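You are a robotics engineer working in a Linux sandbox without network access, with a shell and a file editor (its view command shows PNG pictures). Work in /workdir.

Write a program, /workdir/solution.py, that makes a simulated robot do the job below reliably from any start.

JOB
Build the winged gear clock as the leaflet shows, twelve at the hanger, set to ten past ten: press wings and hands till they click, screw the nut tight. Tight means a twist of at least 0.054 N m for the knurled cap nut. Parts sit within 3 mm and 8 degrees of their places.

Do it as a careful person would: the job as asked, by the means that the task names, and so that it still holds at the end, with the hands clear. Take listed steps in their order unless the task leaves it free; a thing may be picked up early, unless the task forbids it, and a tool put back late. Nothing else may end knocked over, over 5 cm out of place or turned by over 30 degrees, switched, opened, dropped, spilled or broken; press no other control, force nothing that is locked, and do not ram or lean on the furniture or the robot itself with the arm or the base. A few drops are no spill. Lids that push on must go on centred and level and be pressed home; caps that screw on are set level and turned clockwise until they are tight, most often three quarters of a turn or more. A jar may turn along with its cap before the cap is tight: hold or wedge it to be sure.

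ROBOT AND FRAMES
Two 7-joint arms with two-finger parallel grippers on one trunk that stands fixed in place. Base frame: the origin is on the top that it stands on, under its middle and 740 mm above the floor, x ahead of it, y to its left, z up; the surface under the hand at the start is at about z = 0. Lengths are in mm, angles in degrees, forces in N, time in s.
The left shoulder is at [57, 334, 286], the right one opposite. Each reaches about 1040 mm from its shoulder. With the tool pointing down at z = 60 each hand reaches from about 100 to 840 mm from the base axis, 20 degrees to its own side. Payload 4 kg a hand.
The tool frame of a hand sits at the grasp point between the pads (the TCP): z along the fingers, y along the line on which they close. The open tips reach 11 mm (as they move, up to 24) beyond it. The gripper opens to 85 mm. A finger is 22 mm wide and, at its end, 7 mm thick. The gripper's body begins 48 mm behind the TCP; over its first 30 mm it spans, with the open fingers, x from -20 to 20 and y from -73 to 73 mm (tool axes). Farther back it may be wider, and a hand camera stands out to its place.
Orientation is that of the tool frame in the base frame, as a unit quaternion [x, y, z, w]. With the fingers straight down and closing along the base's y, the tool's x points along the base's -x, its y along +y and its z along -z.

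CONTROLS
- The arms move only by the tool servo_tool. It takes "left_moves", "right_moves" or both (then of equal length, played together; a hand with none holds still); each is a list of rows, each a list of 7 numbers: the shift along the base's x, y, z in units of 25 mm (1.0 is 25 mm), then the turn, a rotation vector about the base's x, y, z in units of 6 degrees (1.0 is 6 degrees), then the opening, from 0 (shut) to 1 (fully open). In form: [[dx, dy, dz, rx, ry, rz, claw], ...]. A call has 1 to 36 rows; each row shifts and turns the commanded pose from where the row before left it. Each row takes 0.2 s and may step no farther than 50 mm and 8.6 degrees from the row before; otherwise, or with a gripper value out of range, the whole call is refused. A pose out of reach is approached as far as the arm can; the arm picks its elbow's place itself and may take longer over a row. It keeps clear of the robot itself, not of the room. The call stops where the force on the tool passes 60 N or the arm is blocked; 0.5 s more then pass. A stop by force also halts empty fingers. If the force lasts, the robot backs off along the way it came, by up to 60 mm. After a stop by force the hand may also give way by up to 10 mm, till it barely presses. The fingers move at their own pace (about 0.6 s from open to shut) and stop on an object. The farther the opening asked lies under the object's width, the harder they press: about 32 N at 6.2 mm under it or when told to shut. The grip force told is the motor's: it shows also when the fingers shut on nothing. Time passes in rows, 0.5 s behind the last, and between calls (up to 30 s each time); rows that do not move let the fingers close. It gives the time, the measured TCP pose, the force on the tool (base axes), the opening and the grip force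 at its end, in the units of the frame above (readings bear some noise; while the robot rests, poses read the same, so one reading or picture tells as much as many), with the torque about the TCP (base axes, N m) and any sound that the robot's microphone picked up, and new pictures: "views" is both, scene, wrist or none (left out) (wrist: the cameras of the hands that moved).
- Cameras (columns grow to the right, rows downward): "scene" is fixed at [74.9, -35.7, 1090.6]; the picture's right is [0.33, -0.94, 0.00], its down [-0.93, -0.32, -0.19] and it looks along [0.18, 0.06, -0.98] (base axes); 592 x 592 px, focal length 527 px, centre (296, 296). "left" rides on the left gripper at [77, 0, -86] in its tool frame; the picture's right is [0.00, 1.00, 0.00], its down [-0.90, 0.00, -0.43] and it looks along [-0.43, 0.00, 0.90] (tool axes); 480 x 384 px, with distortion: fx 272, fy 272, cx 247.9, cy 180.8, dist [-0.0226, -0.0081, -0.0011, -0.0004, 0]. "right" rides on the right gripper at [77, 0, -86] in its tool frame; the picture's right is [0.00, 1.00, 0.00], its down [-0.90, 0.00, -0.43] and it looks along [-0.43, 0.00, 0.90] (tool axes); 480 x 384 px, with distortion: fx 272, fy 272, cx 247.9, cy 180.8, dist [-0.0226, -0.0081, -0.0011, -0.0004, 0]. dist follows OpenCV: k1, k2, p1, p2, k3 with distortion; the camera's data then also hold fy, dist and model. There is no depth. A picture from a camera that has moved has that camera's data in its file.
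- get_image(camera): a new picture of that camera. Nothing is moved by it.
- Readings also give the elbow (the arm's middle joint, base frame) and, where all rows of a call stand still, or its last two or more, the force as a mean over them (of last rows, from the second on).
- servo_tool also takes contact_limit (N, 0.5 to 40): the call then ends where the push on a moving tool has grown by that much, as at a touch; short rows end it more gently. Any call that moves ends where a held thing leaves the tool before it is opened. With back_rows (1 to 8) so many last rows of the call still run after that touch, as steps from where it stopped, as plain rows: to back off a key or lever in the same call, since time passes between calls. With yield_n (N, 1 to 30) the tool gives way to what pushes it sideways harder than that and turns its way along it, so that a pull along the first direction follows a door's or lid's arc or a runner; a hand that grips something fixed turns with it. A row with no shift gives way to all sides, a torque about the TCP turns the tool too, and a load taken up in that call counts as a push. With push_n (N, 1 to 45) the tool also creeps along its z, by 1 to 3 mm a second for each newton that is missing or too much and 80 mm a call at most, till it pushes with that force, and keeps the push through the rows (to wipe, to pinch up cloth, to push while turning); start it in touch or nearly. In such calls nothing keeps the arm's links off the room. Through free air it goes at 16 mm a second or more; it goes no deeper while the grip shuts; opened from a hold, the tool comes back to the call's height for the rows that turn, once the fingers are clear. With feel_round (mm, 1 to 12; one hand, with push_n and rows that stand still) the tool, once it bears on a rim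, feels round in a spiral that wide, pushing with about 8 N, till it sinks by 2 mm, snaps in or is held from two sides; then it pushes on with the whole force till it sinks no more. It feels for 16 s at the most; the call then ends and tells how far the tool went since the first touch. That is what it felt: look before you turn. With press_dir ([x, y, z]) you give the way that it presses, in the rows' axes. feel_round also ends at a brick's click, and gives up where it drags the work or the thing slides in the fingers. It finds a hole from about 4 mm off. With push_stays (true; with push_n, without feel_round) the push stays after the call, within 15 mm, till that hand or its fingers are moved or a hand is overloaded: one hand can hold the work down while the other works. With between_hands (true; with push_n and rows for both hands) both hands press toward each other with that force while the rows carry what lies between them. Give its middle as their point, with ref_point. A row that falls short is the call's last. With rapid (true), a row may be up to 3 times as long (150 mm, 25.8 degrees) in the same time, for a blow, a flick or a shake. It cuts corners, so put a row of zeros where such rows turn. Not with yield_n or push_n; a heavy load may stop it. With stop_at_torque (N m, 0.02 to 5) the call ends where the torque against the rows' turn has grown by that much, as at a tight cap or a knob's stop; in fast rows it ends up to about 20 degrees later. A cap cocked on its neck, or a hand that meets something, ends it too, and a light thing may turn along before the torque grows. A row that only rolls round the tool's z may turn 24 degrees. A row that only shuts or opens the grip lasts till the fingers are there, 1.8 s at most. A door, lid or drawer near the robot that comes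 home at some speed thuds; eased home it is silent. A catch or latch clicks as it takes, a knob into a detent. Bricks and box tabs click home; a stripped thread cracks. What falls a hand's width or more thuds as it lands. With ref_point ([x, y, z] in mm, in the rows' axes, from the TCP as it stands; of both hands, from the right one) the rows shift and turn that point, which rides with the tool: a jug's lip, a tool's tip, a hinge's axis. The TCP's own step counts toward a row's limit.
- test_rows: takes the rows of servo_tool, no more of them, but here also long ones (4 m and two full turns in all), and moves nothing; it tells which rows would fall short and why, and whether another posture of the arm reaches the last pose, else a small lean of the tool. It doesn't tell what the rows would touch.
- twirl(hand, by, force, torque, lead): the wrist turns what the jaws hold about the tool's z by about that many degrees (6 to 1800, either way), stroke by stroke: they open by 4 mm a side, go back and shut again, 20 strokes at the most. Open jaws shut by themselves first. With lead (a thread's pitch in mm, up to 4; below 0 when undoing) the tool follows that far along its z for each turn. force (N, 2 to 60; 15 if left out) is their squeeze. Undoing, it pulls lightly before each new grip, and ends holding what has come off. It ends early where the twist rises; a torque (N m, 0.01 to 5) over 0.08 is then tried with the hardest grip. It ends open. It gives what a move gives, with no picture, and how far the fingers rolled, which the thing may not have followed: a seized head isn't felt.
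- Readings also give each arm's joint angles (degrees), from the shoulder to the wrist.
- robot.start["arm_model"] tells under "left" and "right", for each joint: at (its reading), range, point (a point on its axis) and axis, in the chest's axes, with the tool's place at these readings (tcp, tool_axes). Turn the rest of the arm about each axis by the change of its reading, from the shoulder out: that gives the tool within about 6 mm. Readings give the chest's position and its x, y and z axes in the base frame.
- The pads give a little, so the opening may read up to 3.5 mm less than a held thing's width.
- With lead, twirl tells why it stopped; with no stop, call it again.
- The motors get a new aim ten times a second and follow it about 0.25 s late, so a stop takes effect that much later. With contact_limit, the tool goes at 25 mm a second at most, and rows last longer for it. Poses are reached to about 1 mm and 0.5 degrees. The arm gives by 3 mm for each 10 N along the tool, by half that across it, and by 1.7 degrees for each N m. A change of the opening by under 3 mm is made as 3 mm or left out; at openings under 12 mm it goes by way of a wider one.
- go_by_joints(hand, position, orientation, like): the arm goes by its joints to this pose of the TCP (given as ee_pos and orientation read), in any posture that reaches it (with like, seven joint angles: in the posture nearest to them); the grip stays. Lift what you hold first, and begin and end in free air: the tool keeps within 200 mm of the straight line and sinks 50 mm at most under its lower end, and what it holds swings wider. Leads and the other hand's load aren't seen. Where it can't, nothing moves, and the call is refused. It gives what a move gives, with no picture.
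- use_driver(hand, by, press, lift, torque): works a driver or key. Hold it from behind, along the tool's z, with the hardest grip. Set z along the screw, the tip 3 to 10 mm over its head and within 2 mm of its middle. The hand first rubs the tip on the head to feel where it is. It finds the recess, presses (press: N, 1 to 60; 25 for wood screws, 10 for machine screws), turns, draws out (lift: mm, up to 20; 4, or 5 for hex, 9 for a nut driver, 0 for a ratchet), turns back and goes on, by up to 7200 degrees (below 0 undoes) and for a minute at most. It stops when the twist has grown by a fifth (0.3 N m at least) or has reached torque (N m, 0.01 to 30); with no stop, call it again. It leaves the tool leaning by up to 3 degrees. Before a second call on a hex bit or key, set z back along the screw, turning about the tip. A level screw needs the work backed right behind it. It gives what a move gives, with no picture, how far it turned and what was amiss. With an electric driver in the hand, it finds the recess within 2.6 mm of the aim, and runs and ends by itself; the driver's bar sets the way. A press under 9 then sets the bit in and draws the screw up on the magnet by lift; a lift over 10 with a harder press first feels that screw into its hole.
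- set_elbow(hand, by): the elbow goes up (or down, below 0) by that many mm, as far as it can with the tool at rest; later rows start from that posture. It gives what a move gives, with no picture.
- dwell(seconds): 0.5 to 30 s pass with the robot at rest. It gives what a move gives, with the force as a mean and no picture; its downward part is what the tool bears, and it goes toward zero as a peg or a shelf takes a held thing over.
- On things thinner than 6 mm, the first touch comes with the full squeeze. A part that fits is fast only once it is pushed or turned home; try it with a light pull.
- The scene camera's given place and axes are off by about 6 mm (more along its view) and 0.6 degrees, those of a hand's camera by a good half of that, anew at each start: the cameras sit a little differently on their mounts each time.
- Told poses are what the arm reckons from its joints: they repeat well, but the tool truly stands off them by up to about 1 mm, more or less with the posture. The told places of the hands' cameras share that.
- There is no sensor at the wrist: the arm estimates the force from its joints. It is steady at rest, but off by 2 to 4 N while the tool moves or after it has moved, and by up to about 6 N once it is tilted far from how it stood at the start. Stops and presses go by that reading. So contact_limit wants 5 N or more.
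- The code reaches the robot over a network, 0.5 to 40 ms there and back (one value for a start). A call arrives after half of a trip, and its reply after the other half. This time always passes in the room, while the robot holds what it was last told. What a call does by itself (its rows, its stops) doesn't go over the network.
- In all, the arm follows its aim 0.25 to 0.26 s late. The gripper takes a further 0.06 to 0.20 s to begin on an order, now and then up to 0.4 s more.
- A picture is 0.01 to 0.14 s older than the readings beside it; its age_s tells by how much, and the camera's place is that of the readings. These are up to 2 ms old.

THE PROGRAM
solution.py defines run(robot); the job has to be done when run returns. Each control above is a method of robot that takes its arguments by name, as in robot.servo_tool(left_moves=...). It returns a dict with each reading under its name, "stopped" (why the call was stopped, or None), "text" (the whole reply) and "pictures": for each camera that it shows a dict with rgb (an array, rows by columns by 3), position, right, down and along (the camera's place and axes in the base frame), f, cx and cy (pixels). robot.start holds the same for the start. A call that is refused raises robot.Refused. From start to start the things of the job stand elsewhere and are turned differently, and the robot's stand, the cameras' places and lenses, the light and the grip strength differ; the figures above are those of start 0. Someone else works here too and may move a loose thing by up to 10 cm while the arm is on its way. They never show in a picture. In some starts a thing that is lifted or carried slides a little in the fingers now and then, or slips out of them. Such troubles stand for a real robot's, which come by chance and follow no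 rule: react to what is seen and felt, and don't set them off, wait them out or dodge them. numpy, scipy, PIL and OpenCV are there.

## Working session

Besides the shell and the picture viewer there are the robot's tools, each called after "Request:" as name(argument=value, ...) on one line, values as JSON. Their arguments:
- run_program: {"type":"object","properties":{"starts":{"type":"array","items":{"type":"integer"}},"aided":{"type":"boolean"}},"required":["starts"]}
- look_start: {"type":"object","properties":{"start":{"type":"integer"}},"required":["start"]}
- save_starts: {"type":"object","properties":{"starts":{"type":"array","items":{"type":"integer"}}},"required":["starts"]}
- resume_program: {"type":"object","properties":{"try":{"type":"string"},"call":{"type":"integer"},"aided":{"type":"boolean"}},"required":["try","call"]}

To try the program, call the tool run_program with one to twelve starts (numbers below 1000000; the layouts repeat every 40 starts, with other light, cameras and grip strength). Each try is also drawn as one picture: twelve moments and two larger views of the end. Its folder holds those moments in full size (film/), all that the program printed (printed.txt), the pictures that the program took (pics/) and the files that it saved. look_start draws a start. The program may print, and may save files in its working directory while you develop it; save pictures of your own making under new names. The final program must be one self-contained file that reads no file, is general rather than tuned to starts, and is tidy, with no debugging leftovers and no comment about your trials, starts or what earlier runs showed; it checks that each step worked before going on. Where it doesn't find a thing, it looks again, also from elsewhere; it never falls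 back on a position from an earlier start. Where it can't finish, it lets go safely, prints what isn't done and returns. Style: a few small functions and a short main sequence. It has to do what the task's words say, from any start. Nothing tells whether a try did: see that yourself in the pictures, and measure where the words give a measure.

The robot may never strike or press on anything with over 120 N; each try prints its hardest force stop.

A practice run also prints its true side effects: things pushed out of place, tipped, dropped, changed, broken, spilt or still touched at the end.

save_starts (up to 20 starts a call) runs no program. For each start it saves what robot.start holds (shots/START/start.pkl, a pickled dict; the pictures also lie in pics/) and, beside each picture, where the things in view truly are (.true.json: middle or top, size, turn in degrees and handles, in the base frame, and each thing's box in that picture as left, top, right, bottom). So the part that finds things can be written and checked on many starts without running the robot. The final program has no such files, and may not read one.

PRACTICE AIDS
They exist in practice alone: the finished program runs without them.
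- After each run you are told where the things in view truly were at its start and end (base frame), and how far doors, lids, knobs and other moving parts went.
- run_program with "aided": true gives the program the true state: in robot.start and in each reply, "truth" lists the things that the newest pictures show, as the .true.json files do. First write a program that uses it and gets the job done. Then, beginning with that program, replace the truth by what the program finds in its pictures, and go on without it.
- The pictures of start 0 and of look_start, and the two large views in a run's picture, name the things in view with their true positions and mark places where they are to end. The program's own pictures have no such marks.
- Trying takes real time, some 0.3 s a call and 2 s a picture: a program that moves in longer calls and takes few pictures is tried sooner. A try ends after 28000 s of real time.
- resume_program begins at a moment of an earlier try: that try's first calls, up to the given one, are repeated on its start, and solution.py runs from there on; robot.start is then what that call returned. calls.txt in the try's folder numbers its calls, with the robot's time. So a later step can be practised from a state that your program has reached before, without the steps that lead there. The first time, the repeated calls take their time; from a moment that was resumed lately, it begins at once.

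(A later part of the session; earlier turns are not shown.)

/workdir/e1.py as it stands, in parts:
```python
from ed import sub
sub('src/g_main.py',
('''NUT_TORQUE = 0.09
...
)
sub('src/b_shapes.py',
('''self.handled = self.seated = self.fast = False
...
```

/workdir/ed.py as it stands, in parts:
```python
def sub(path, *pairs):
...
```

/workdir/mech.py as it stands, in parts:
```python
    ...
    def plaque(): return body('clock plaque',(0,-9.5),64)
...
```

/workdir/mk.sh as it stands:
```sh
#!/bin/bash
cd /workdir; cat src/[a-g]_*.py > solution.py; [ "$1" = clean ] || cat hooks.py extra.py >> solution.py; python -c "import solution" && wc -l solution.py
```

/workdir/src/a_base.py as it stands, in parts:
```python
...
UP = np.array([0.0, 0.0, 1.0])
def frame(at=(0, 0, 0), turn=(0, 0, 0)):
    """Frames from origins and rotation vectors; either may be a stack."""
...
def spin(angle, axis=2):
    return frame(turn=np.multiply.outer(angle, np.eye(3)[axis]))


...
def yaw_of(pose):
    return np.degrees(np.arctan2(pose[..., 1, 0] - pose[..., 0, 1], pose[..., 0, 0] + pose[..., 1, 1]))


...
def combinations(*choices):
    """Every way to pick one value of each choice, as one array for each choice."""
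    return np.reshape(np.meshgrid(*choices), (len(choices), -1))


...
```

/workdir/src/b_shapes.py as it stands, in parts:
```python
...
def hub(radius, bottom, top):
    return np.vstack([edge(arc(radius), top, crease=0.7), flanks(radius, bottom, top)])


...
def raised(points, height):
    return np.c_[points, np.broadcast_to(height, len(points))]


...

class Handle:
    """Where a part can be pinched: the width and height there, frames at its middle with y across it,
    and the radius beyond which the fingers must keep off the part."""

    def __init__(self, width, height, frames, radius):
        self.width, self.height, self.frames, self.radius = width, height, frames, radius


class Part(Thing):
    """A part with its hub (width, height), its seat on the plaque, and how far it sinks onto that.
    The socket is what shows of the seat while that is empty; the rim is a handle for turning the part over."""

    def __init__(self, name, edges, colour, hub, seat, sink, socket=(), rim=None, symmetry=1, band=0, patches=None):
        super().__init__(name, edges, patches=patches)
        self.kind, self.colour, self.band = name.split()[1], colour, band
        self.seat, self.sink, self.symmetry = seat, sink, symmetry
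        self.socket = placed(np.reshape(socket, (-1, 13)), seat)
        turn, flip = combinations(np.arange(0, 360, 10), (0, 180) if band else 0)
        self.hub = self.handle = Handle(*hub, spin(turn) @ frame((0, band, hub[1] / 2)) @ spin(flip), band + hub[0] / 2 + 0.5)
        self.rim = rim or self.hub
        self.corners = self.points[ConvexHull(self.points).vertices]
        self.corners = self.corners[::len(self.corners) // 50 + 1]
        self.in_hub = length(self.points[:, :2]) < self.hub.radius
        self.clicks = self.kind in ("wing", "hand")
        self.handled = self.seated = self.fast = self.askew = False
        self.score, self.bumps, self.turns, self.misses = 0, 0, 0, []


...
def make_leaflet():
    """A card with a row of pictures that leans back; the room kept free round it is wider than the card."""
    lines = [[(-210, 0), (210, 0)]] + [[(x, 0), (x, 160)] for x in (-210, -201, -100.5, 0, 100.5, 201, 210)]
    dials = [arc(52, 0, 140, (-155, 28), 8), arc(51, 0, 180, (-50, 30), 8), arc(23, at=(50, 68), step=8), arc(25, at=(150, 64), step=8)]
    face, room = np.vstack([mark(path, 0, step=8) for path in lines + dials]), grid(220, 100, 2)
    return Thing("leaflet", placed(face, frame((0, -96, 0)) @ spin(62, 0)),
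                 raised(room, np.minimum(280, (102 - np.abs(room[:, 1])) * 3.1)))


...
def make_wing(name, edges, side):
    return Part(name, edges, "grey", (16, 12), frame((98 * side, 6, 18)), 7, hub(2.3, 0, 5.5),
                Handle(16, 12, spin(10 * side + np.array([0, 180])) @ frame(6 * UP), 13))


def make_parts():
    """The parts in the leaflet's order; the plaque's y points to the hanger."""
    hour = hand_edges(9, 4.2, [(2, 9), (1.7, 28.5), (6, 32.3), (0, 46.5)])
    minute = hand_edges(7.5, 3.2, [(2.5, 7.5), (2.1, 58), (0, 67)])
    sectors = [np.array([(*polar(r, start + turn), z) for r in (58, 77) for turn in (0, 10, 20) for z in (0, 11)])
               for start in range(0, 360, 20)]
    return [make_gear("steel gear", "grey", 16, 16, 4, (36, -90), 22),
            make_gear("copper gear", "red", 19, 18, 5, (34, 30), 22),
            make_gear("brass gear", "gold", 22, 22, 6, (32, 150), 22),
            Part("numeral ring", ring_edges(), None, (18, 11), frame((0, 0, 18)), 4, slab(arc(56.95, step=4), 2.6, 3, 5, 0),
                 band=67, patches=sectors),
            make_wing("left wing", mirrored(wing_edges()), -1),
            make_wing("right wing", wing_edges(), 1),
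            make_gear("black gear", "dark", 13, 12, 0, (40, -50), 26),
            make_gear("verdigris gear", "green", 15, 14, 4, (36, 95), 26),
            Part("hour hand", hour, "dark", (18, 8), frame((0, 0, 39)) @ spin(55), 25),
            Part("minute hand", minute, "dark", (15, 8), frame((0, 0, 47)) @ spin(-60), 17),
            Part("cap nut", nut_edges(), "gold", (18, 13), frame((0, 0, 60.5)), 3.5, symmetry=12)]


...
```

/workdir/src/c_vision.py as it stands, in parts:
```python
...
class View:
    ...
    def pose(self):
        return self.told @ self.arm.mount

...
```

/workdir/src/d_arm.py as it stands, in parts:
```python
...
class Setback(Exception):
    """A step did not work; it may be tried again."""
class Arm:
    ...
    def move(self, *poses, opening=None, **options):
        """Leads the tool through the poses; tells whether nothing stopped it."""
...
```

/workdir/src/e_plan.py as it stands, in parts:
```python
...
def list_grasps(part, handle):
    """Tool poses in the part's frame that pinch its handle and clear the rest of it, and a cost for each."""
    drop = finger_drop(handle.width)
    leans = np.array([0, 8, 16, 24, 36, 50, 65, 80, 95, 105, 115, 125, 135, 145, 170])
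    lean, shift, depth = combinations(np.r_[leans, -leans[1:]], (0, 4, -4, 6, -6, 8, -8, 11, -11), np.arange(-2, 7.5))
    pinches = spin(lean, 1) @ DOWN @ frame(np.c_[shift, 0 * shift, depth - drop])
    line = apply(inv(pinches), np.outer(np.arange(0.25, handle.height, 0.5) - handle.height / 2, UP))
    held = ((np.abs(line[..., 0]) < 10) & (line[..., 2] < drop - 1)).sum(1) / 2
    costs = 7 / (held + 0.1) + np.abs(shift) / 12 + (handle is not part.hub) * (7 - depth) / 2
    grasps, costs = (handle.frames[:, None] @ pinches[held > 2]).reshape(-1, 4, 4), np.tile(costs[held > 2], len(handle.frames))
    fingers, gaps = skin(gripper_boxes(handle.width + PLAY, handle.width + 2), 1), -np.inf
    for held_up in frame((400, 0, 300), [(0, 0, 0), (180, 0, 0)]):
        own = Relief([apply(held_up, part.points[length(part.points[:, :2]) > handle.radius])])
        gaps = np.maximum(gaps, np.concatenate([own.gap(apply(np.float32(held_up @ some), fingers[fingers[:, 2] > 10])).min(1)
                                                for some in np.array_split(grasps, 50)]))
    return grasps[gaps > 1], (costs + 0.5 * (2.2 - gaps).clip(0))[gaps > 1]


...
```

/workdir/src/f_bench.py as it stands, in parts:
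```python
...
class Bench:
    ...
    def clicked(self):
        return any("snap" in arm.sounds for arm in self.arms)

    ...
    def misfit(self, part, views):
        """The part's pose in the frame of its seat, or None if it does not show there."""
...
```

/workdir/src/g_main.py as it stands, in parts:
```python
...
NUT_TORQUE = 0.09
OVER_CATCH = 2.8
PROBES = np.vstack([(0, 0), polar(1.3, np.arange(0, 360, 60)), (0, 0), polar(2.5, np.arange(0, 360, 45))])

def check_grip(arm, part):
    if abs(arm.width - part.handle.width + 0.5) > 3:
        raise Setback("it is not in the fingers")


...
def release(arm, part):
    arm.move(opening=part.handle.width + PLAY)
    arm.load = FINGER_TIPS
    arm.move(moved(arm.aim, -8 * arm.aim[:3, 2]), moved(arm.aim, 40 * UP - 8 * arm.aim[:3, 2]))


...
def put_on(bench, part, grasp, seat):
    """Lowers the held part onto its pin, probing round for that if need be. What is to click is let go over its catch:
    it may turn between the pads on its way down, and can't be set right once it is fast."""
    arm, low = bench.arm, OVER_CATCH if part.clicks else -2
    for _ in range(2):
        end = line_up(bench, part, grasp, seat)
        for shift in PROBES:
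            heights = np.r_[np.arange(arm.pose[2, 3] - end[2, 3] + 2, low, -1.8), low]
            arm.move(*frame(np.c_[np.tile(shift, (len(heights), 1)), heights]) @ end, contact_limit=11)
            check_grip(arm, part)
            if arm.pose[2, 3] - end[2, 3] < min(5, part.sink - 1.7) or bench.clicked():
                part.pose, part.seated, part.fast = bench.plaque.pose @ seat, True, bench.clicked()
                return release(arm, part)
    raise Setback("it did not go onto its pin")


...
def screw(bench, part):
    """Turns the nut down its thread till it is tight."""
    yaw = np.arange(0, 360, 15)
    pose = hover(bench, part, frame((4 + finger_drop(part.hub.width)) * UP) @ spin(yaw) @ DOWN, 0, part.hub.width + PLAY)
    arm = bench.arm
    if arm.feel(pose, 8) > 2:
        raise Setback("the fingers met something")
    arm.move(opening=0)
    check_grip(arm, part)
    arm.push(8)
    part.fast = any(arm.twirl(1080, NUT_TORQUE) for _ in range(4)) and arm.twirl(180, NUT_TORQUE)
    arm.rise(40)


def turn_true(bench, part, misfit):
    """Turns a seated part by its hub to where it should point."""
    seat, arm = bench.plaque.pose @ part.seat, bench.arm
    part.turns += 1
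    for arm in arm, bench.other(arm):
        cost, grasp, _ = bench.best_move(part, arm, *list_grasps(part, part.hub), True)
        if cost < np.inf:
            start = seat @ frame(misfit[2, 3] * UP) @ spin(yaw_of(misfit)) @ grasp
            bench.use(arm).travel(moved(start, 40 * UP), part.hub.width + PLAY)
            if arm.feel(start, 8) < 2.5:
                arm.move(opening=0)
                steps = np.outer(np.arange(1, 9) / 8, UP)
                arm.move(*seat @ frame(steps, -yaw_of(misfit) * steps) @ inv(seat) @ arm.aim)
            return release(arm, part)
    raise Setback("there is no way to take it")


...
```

View /workdir/v/widths.png

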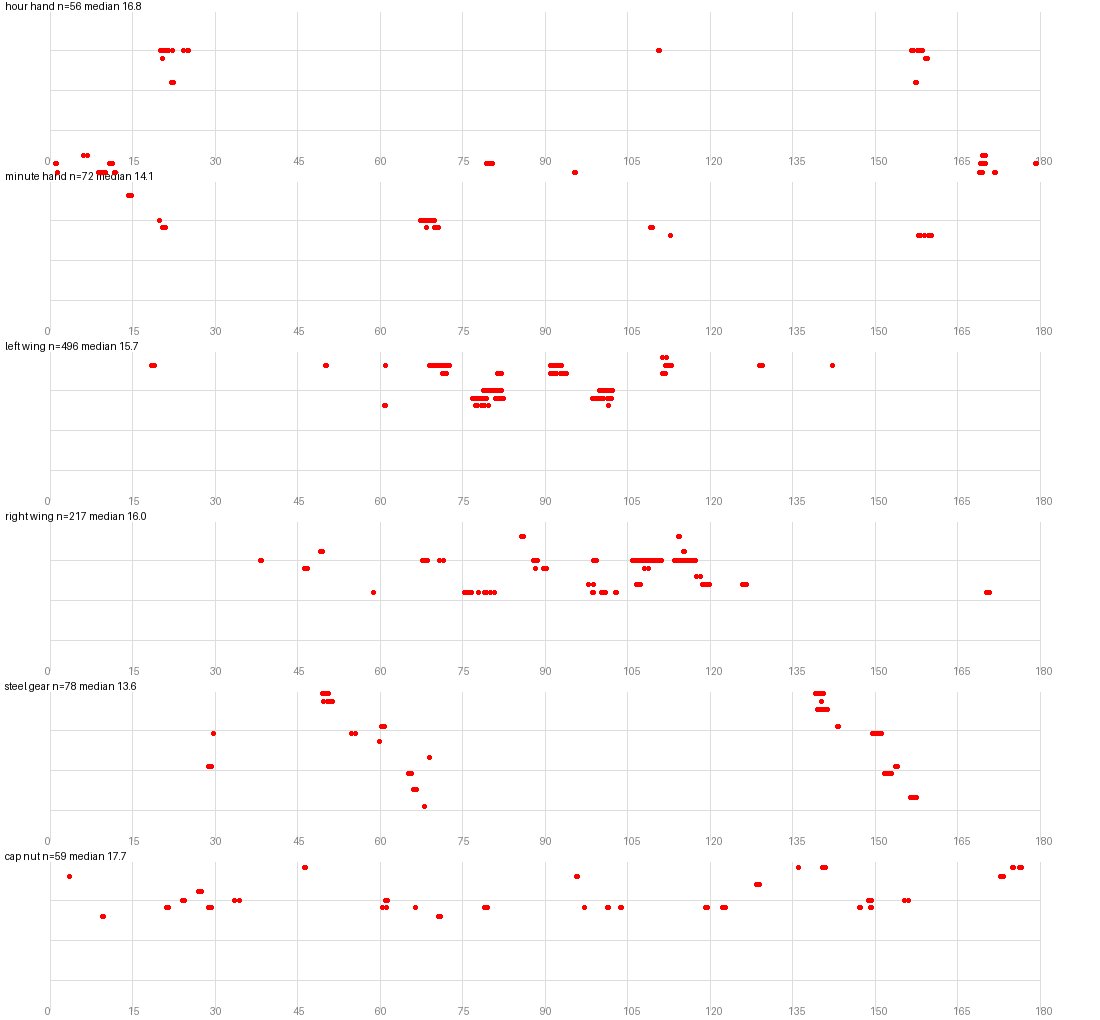

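```bash
cd /workdir; cat > e2.py <<'EOF'
from ed import sub
sub('src/b_shapes.py',
(('class Handle:','class Part('),'''class Handle:
    """Where a part can be pinched: the width and height there, frames at its middle with y across it and a cost for each,
    and the radius beyond which the fingers must keep off the part."""

    def __init__(self, width, height, frames, radius, costs=0):
        self.width, self.height, self.frames, self.radius = width, height, frames, radius
        self.costs = np.broadcast_to(costs, len(frames))


'''),
('''    """A part with its hub (width, height), its seat on the plaque, and how far it sinks onto that.
    The socket is what shows of the seat while that is empty; the rim is a handle for turning the part over."""

    def __init__(self, name, edges, colour, hub, seat, sink, socket=(), rim=None, symmetry=1, band=0, patches=None):''',
'''    """A part with its hub (width, height), its seat on the plaque, and how far it sinks onto that.
    The socket is what shows of the seat while that is empty; the rim is a handle for turning the part over.
    A hub with flats is best pinched across those, as it tends to roll off its corners."""

    def __init__(self, name, edges, colour, hub, seat, sink, socket=(), rim=None, symmetry=1, flats=0, band=0, patches=None):'''),
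('''        turn, flip = combinations(np.arange(0, 360, 10), (0, 180) if band else 0)
        self.hub = self.handle = Handle(*hub, spin(turn) @ frame((0, band, hub[1] / 2)) @ spin(flip), band + hub[0] / 2 + 0.5)
''','''        turn, flip = combinations(np.arange(0, 360, 11.25), (0, 180) if band else 0)
        self.hub = self.handle = Handle(*hub, spin(turn) @ frame((0, band, hub[1] / 2)) @ spin(flip), band + hub[0] / 2 + 0.5,
                                        32 / flats * (turn * flats % 360 != 180) if flats else 0)
'''),
('''Handle(16, 12, spin(10 * side + np.array([0, 180])) @ frame(6 * UP), 13))''','''Handle(16, 12, spin(10 * side + np.array([0, 180])) @ frame(6 * UP), 13), flats=16)'''),
('''@ spin(55), 25),''','''@ spin(55), 25, flats=8),'''),
('''@ spin(-60), 17),''','''@ spin(-60), 17, flats=8),'''),
('''raised(room, np.minimum(280, (102 - np.abs(room[:, 1])) * 3.1)))''','''raised(room, np.minimum(280, (102 + room[:, 1]) * 2.3)))'''),
)
sub('src/e_plan.py',
('''    grasps, costs = (handle.frames[:, None] @ pinches[held > 2]).reshape(-1, 4, 4), np.tile(costs[held > 2], len(handle.frames))
''','''    grasps = (handle.frames[:, None] @ pinches[held > 2]).reshape(-1, 4, 4)
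    costs = np.add.outer(handle.costs, costs[held > 2]).ravel()
'''))
sub('src/g_main.py',
('''OVER_CATCH = 2.8
''',''),
('''    arm, low = bench.arm, OVER_CATCH if part.clicks else -2
''','''    arm, low = bench.arm, min(2.8, part.sink / 5) if part.clicks else -2
'''),
('''            if arm.pose[2, 3] - end[2, 3] < min(5, part.sink - 1.7) or bench.clicked():
                part.pose, part.seated, part.fast = bench.plaque.pose @ seat, True, bench.clicked()
                return release(arm, part)
''','''            height = arm.pose[2, 3] - end[2, 3]
            if height < min(5, part.sink / 2) or part is bench.ring or bench.clicked():
                part.pose, part.seated, part.fast = bench.plaque.pose @ seat, True, bench.clicked()
                return release(arm, part)
            if height > part.sink + 3.5:
                raise Setback("it has slid in the fingers")
'''),
('''frame(misfit[2, 3] * UP) @ spin(yaw_of(misfit)) @ grasp''','''frame(misfit[2, 3] / 2 * UP) @ spin(yaw_of(misfit)) @ grasp'''),
('''                arm.move(opening=0)
                steps =''','''                arm.move(opening=0)
                check_grip(arm, part)
                steps ='''),
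)
EOF
python e2.py; ./mk.sh; cat t13.py; cat dev.py | head -60
```

```text
1533 solution.py
from dev import *
from tools import truth
fits=pickle.load(open('fits.pkl','rb')); G={}
for s in map(int,sys.argv[1:]):
    rob=types.SimpleNamespace(start=pickle.load(open(f'shots/{s%100}/start.pkl','rb'))); B=Bench(rob); T=truth(s%100)
    B.plaque.pose=tplaque(T); B.leaflet.pose=flat(T['clock leaflet'])
    for b,n in zip(B.boards,('gear board','ring board')): b.pose=flat(T[n])
    sup=B.relief(B.leaflet)
    for p in B.parts:
        f=[v for (r,n),v in fits.items() if r.endswith('start%d'%s) and n==p.name]
        if NAME.get(p.name,p.name) not in T: continue
        p.pose=tpose(p,T); t=T[NAME.get(p.name,p.name)]
        if t['tilt']>1 and f: p.pose=f[0]
        elif t['tilt']>1: p.pose=moved(p.pose,-sup.gap(apply(p.pose,p.corners)).min()*UP)
    flip=s>=100
    o='%2d '%s; t0=time.time()
    for p in B.parts:
        if p.pose is None: continue
        if flip and p.kind!='ring': p.pose=p.pose@frame(p.middle)@spin(180,0)@frame(-p.middle); p.pose=p.pose@(frame(turn=np.r_[polar(14,25 if p.name[0]=='r' else 155),0])  if p.kind=='wing' else spin(6*(p.kind=='hand'),0)); p.pose=moved(p.pose,-sup.gap(apply(p.pose,p.corners)).min()*UP)
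        try:
            arm,g,seat=B.plan(p); seat=seat is not None; c,_,E=B.best_move(p,arm,g[None],0,seat,True)
            hub=origin(inv(g)@frame((0,0,p.hub.height/2)))
            o+='%s%s%s%+d'%(p.name[:2],' ' if seat else '*',arm.side[0].upper(),lean_in(g))+('(%.0f)'%c if c>2.5 else '')+('' if seat else '>%.0f'%tilt_of(E))+'|'
        except (Setback,TypeError,AttributeError): o+=p.name[:2]+' NONE|'
        p.pose=B.plaque.pose@p.seat; p.seated=True
    print(o,'%.0fs'%(time.time()-t0),flush=True)
import pickle,glob,time,sys,types
for f in ('a_base','b_shapes','c_vision','d_arm','e_plan','f_bench'): exec(compile(open(f'/workdir/src/{f}.py').read(),f,'exec'))
from tools import sheet
np.set_printoptions(precision=2,suppress=True,linewidth=170)
RUNS=sorted(glob.glob('/workdir/runs/00[789]*'))
def load(run):
    log=pickle.load(open(run+'/log.pkl','rb'))
    arms={s:types.SimpleNamespace(mount=np.eye(4),side=s) for s in ('left','right')}
    try:
        for s,m in pickle.load(open(run+'/mounts.pkl','rb')).items(): arms[s].mount=m
    except FileNotFoundError: pass
    T={}
    for l in log:
        A=arms[l['side']]; A.pose=l['pose']; A.width=l['width']
        l['view']=View(l['pic'],A); T.update({t['name']:t for t in l['truth']}); l['T']=dict(T)
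    return log,arms
def tplaque(T): t=T['clock plaque']; return frame([*t['centre'][:2],0])@spin(t['yaw'])@frame([0,-9,0])
def draw(view,edges,pose,z=2,box=None,col=(0,0,255)):
    P=apply(pose,edges[:,:3]); eye=origin(inv(pose)@view.pose)
    a,b=[((eye-edges[:,:3])*n).sum(1)>0 for n in (edges[:,6:9],edges[:,9:12])]
    w=(a^b)+(a&b)*edges[:,12]
    uv=view.pixels(P); im=view.rgb[:,:,::-1].copy(); im=np.uint8(255*(im/255)**.75); im[view.clear==0]=im[view.clear==0]*[.85,1,0.6]+[30,0,0]
    o=np.zeros(2) if box is None else uv.mean(0)-box
    sz=(int(480*z),int(384*z)) if box is None else (int(2*box*z),)*2
    im=cv2.warpAffine(im,np.array([[z,0,-o[0]*z],[0,z,-o[1]*z]]),sz,flags=cv2.INTER_CUBIC)
    for p,k in zip((uv-o)*z,w):
        if k>0 and abs(p).max()<3000: cv2.circle(im,(int(p[0]*16),int(p[1]*16)),14,col if k==1 else (0,255,0),-1,cv2.LINE_AA,4)
    return im
NAME={'brass gear':'large brass gear','black gear':'small black gear','cap nut':'knurled cap nut'}
OFF={'left wing':(25,-17),'right wing':(-25,-17),'hour hand':(0,-18.5),'minute hand':(0,-29.5)}
def perr(p,P,T):
    t=T[NAME.get(p.name,p.name)]; o=OFF.get(p.name,(0,0))
    return apply(P,[[-o[0],-o[1],p.hub.height/2]])[0]-t['centre'],tilt_of(P)-t['tilt'],wrap(yaw_of(P)-t['yaw'],360/p.symmetry)*(t['tilt']<60 and 'cap' not in p.name)
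def flat(t): return frame([*t['centre'][:2],0])@spin(t['yaw'])
def tpose(p,T):
    t=T[NAME.get(p.name,p.name)]; o=OFF.get(p.name,(0,0))
    return frame(t['centre'])@spin(t['yaw'])@frame([o[0],o[1],-p.hub.height/2])
class Shot(dict):
    def __missing__(s,k):
        if k=='view':
            pic=dict(s['pic']); pic['rgb']=cv2.imdecode(pic['rgb'],1)
            A=types.SimpleNamespace(mount=s['mount'],side=s['side'],pose=s['pose'],width=s['width'])
            s[k]=View(pic,A); return s[k]
        raise KeyError(k)
def load2(run):
    d=pickle.load(open('/workdir/runs/'+run+'/log.pkl' if '/' not in run else run+'/log.pkl','rb')); T={}; out=[]
    for l in d['log']:
        T.update({t['name']:t for t in l['truth']}); l=Shot(l); l['T']=dict(T); l['mount']=d['mounts'][l['side']]; out.append(l)
    return out
def load1(run):
    log=pickle.load(open(run+'/log.pkl','rb')); T={}; out=[]
    try: M=pickle.load(open(run+'/mounts.pkl','rb'))
    except FileNotFoundError: M={}
    for l in log:
        T.update({t['name']:t for t in l['truth']}); l=Shot(l); l['T']=dict(T); l['mount']=M.get(l['side'],np.eye(4))
        l['pic']=dict(l['pic']); l['pic']['rgb']=cv2.imencode('.png',l['pic']['rgb'])[1]; out.append(l)
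    return out
```

```bash
cd /workdir; sed -i "s/o+='%s%s%s%+d'%(p.name\[:2\],/o+=('~' if p.clicks and abs(wrap(np.degrees(np.arctan2(g[1,1],g[0,1]))-(22.5 if p.kind=='hand' else 11.25),45 if p.kind=='hand' else 22.5))>1 else '')+'%s%s%s%+d'%(p.name[:2],/" t13.py; (timeout 560 python t13.py $(seq 0 19) > o0.txt 2>&1 &) ; timeout 560 python t13.py $(seq 20 39) > o1.txt 2>&1; sleep 10; cat o0.txt o1.txt | cut -c1-170
```

```text
 0 st L+0|co L+0|br L+0|nu L-8|le L+0|ri L+0|bl L+0|ve L+0|ho L+0|~mi*L-95(8)>54|ca R+0| 14s
 1 st L+0|co L+0|br L+0|nu L+0|le L+0|ri L+0|bl L+0|ve L+0|ho L+0|mi L+0|ca R+0| 13s
 2 st R+0|co L+7|br R-8|nu L+0|le L+0|ri L+0|bl R-16|ho L+7|mi R+0|ca R+0| 14s
 3 st R-8|co R-8|br R+0|nu L+0|le L+0|ri L-8|bl R-16|ve R+0|ho R+0|~mi R+0|ca R+0| 17s
 4 st L+0|co L+0|br L+0|nu L+0|le L+0|ri L+0|bl L+0|ve L+0|ho L+0|mi L+0|ca R+0| 14s
 5 st R+0|co R-8|br R-8|nu L+0|le L+0|ri L+0|bl R-8|ve R-8|ho R+0|mi R+0|ca*R-80(5)>39| 14s
 6 st R+0|co R-8|br R+0|nu L+0|le L+0|ri L+0|bl R+0|ve R+0|ho R+0|mi R+0|ca R+0| 15s
 7 st L+0|co L+0|br L+0|nu L+0|le L+0|ri L+0|bl L+0|ve R+0|ho L+0|mi L+0|ca L+0| 13s
 8 st R+0|co R-8|br R+0|nu L+0|le L+0|ri L+0|bl R-8|ve R+0|ho R-8|mi R+0|ca R+0| 13s
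 9 st R-16|co R-8|br R-8|nu L+0|le L+0|ri L+7|bl R-16|ve R+0|ho R-8|mi R-8|ca*R+0>0| 14s
10 st R+0|co L-8|br R+0|nu L+0|le L+0|ri L+0|bl R-8|ve R-8|ho R-8|mi R+0|ca R+0| 14s
11 st R+0|co R-8|br R+0|nu L+0|le L+0|ri L+0|bl R+0|ve R+0|ho R+0|mi R+0|ca R+0| 13s
12 st L+0|co L+0|br R+0|nu L+0|le L+0|ri L+0|bl L+0|ve L-16|ho L+0|mi L+0|ca R+0| 15s
13 st L+0|co L+0|br R+0|nu L-8|le L-8|ri L+0|bl L+0|ve L+0|ho L+0|mi L+0|ca R+0| 13s
14 st L+0|co L+0|br L+0|nu L+7|le L+0|ri L+0|bl L+0|ve L+0|ho L+0|mi L+0|ca L+0| 14s
15 st R+0|co R-16|br R+0|nu L+0|le L+0|ri L+0|bl R-8|ve R-8|ho R-8|mi R+0|ca R+0| 13s
16 st L+0|co L+0|br R+0|nu L+0|le L+0|ri L+0|bl L+0|ve L+0|ho L+0|mi L+0|ca R+0| 14s
17 st R-8|co R-8|br R+0|nu L+0|le L+0|ri L+7|bl R-8|ve R+0|ho R-8|mi L+0|ca R+0| 13s
18 st L+0|co L+0|br L+0|nu R+0|le L+0|ri L+0|bl L+0|ve L+0|ho L+0|mi L+0|ca*R-65(4)>24| 15s
19 st L+0|co L+0|br R+0|nu L-8|le L+0|ri L+0|bl L+0|ve L+0|ho L+0|mi L+0|ca R+0| 14s
20 st R+0|co R-8|br R-8|nu L+0|le L+0|ri L+0|bl R+0|ve R-8|ho R-8|mi R+0|ca R+0| 14s
21 st L+0|co L-8|nu*L+0>0|le L+0|~ri L-16(3)|bl L-8|ho L+0|mi L+0|ca L+0| 11s
22 st R+0|co R-16|br R+0|nu L+0|le L+0|ri L+0|bl R+0|ve R+0|~ho*L-50(5)>9|mi R+0|ca R+0| 15s
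23 st R+0|co R-8|br R-8|nu L+0|le L+0|ri L+0|bl R+0|ve R+0|ho R+0|mi R+0|ca*R+0>0| 15s
24 st L+0|co L+0|br R-8|nu L-8|le L+0|ri L-16|bl L-16|ve L+15|ho L+0|mi R+0|ca R+0| 16s
25 st R+0|co R+0|br R+0|nu L+0|le L+0|ri L+0|bl R+0|ve R+0|ho R+0|mi R+0|ca R+0| 14s
26 st R+0|co R-16|br R+0|nu L+0|le L+0|ri L+0|bl R-8|ve R+0|ho R+0|mi R+0|ca R+0| 15s
27 st R+0|co R-8|br R-16|nu L+0|le L+0|ri L+0|bl R+0|ve R-16|ho R-8|mi R-8|ca*R+0>0| 14s
28 st L+0|co L+0|br L+0|nu L-8|le L-8|ri L+0|bl L+0|ve L+0|ho L+0|mi L+0|ca R+0| 13s
29 st L+0|co L+0|br L+0|nu L+0|le L-8|ri L+0|bl L+0|ve L+0|ho L+0|mi L+0|ca R+0| 13s
30 st R+0|co L+15|br R+0|nu R+0|le L+0|~ri L+0|bl R-8|ve R-8|ho R-8|mi R-8|ca R+0| 13s
31 st R+0|co R-16|br R+0|nu R+0|le L+0|ri R+0|bl R-8|ve R+0|ho R-8|mi R+0|ca R+0| 13s
32 st L+0|co L+0|br L+0|nu R+0|le L+0|ri L-8|bl L+0|ve L+0|ho L+0|mi L+0|ca R+0| 13s
33 st L+0|co L+0|br R+0|nu L+0|le L+7|ri L+0|bl L+0|ve L-8|ho L+0|mi L+0|ca R+0| 13s
34 st L+0|co L+0|br R+0|nu L+7|le L+0|ri L-8|bl L+0|ve L+0|ho L+0|mi L+0|ca R+0| 14s
35 st L+0|co L+0|br L+0|nu L+0|le L+0|ri L+0|bl L+0|ve L+0|ho L+0|mi L+0|ca R+0| 13s
36 st L+0|co L+0|br L+7|nu R+0|le L-8|ri L+0|bl L+0|ve L+0|ho L+0|mi L+0|ca R+0| 14s
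37 st L+0|co L+0|br R+0|nu L-8|le L+0|ri L+0|bl L+0|ve L+0|~ho*L-80(6)>39|mi L+0|ca*L-95(8)>54| 15s
38 st L+0|co L+0|br R+0|nu L-16|le L+0|ri L+0|bl L+0|ve R-8|ho L+0|mi L+0|ca R+0| 13s
39 st R+0|co L+0|br L+0|nu L+0|le L-8|ri L+0|bl L+0|ve L+0|ho L+0|mi L+0|ca R+0| 14s
```

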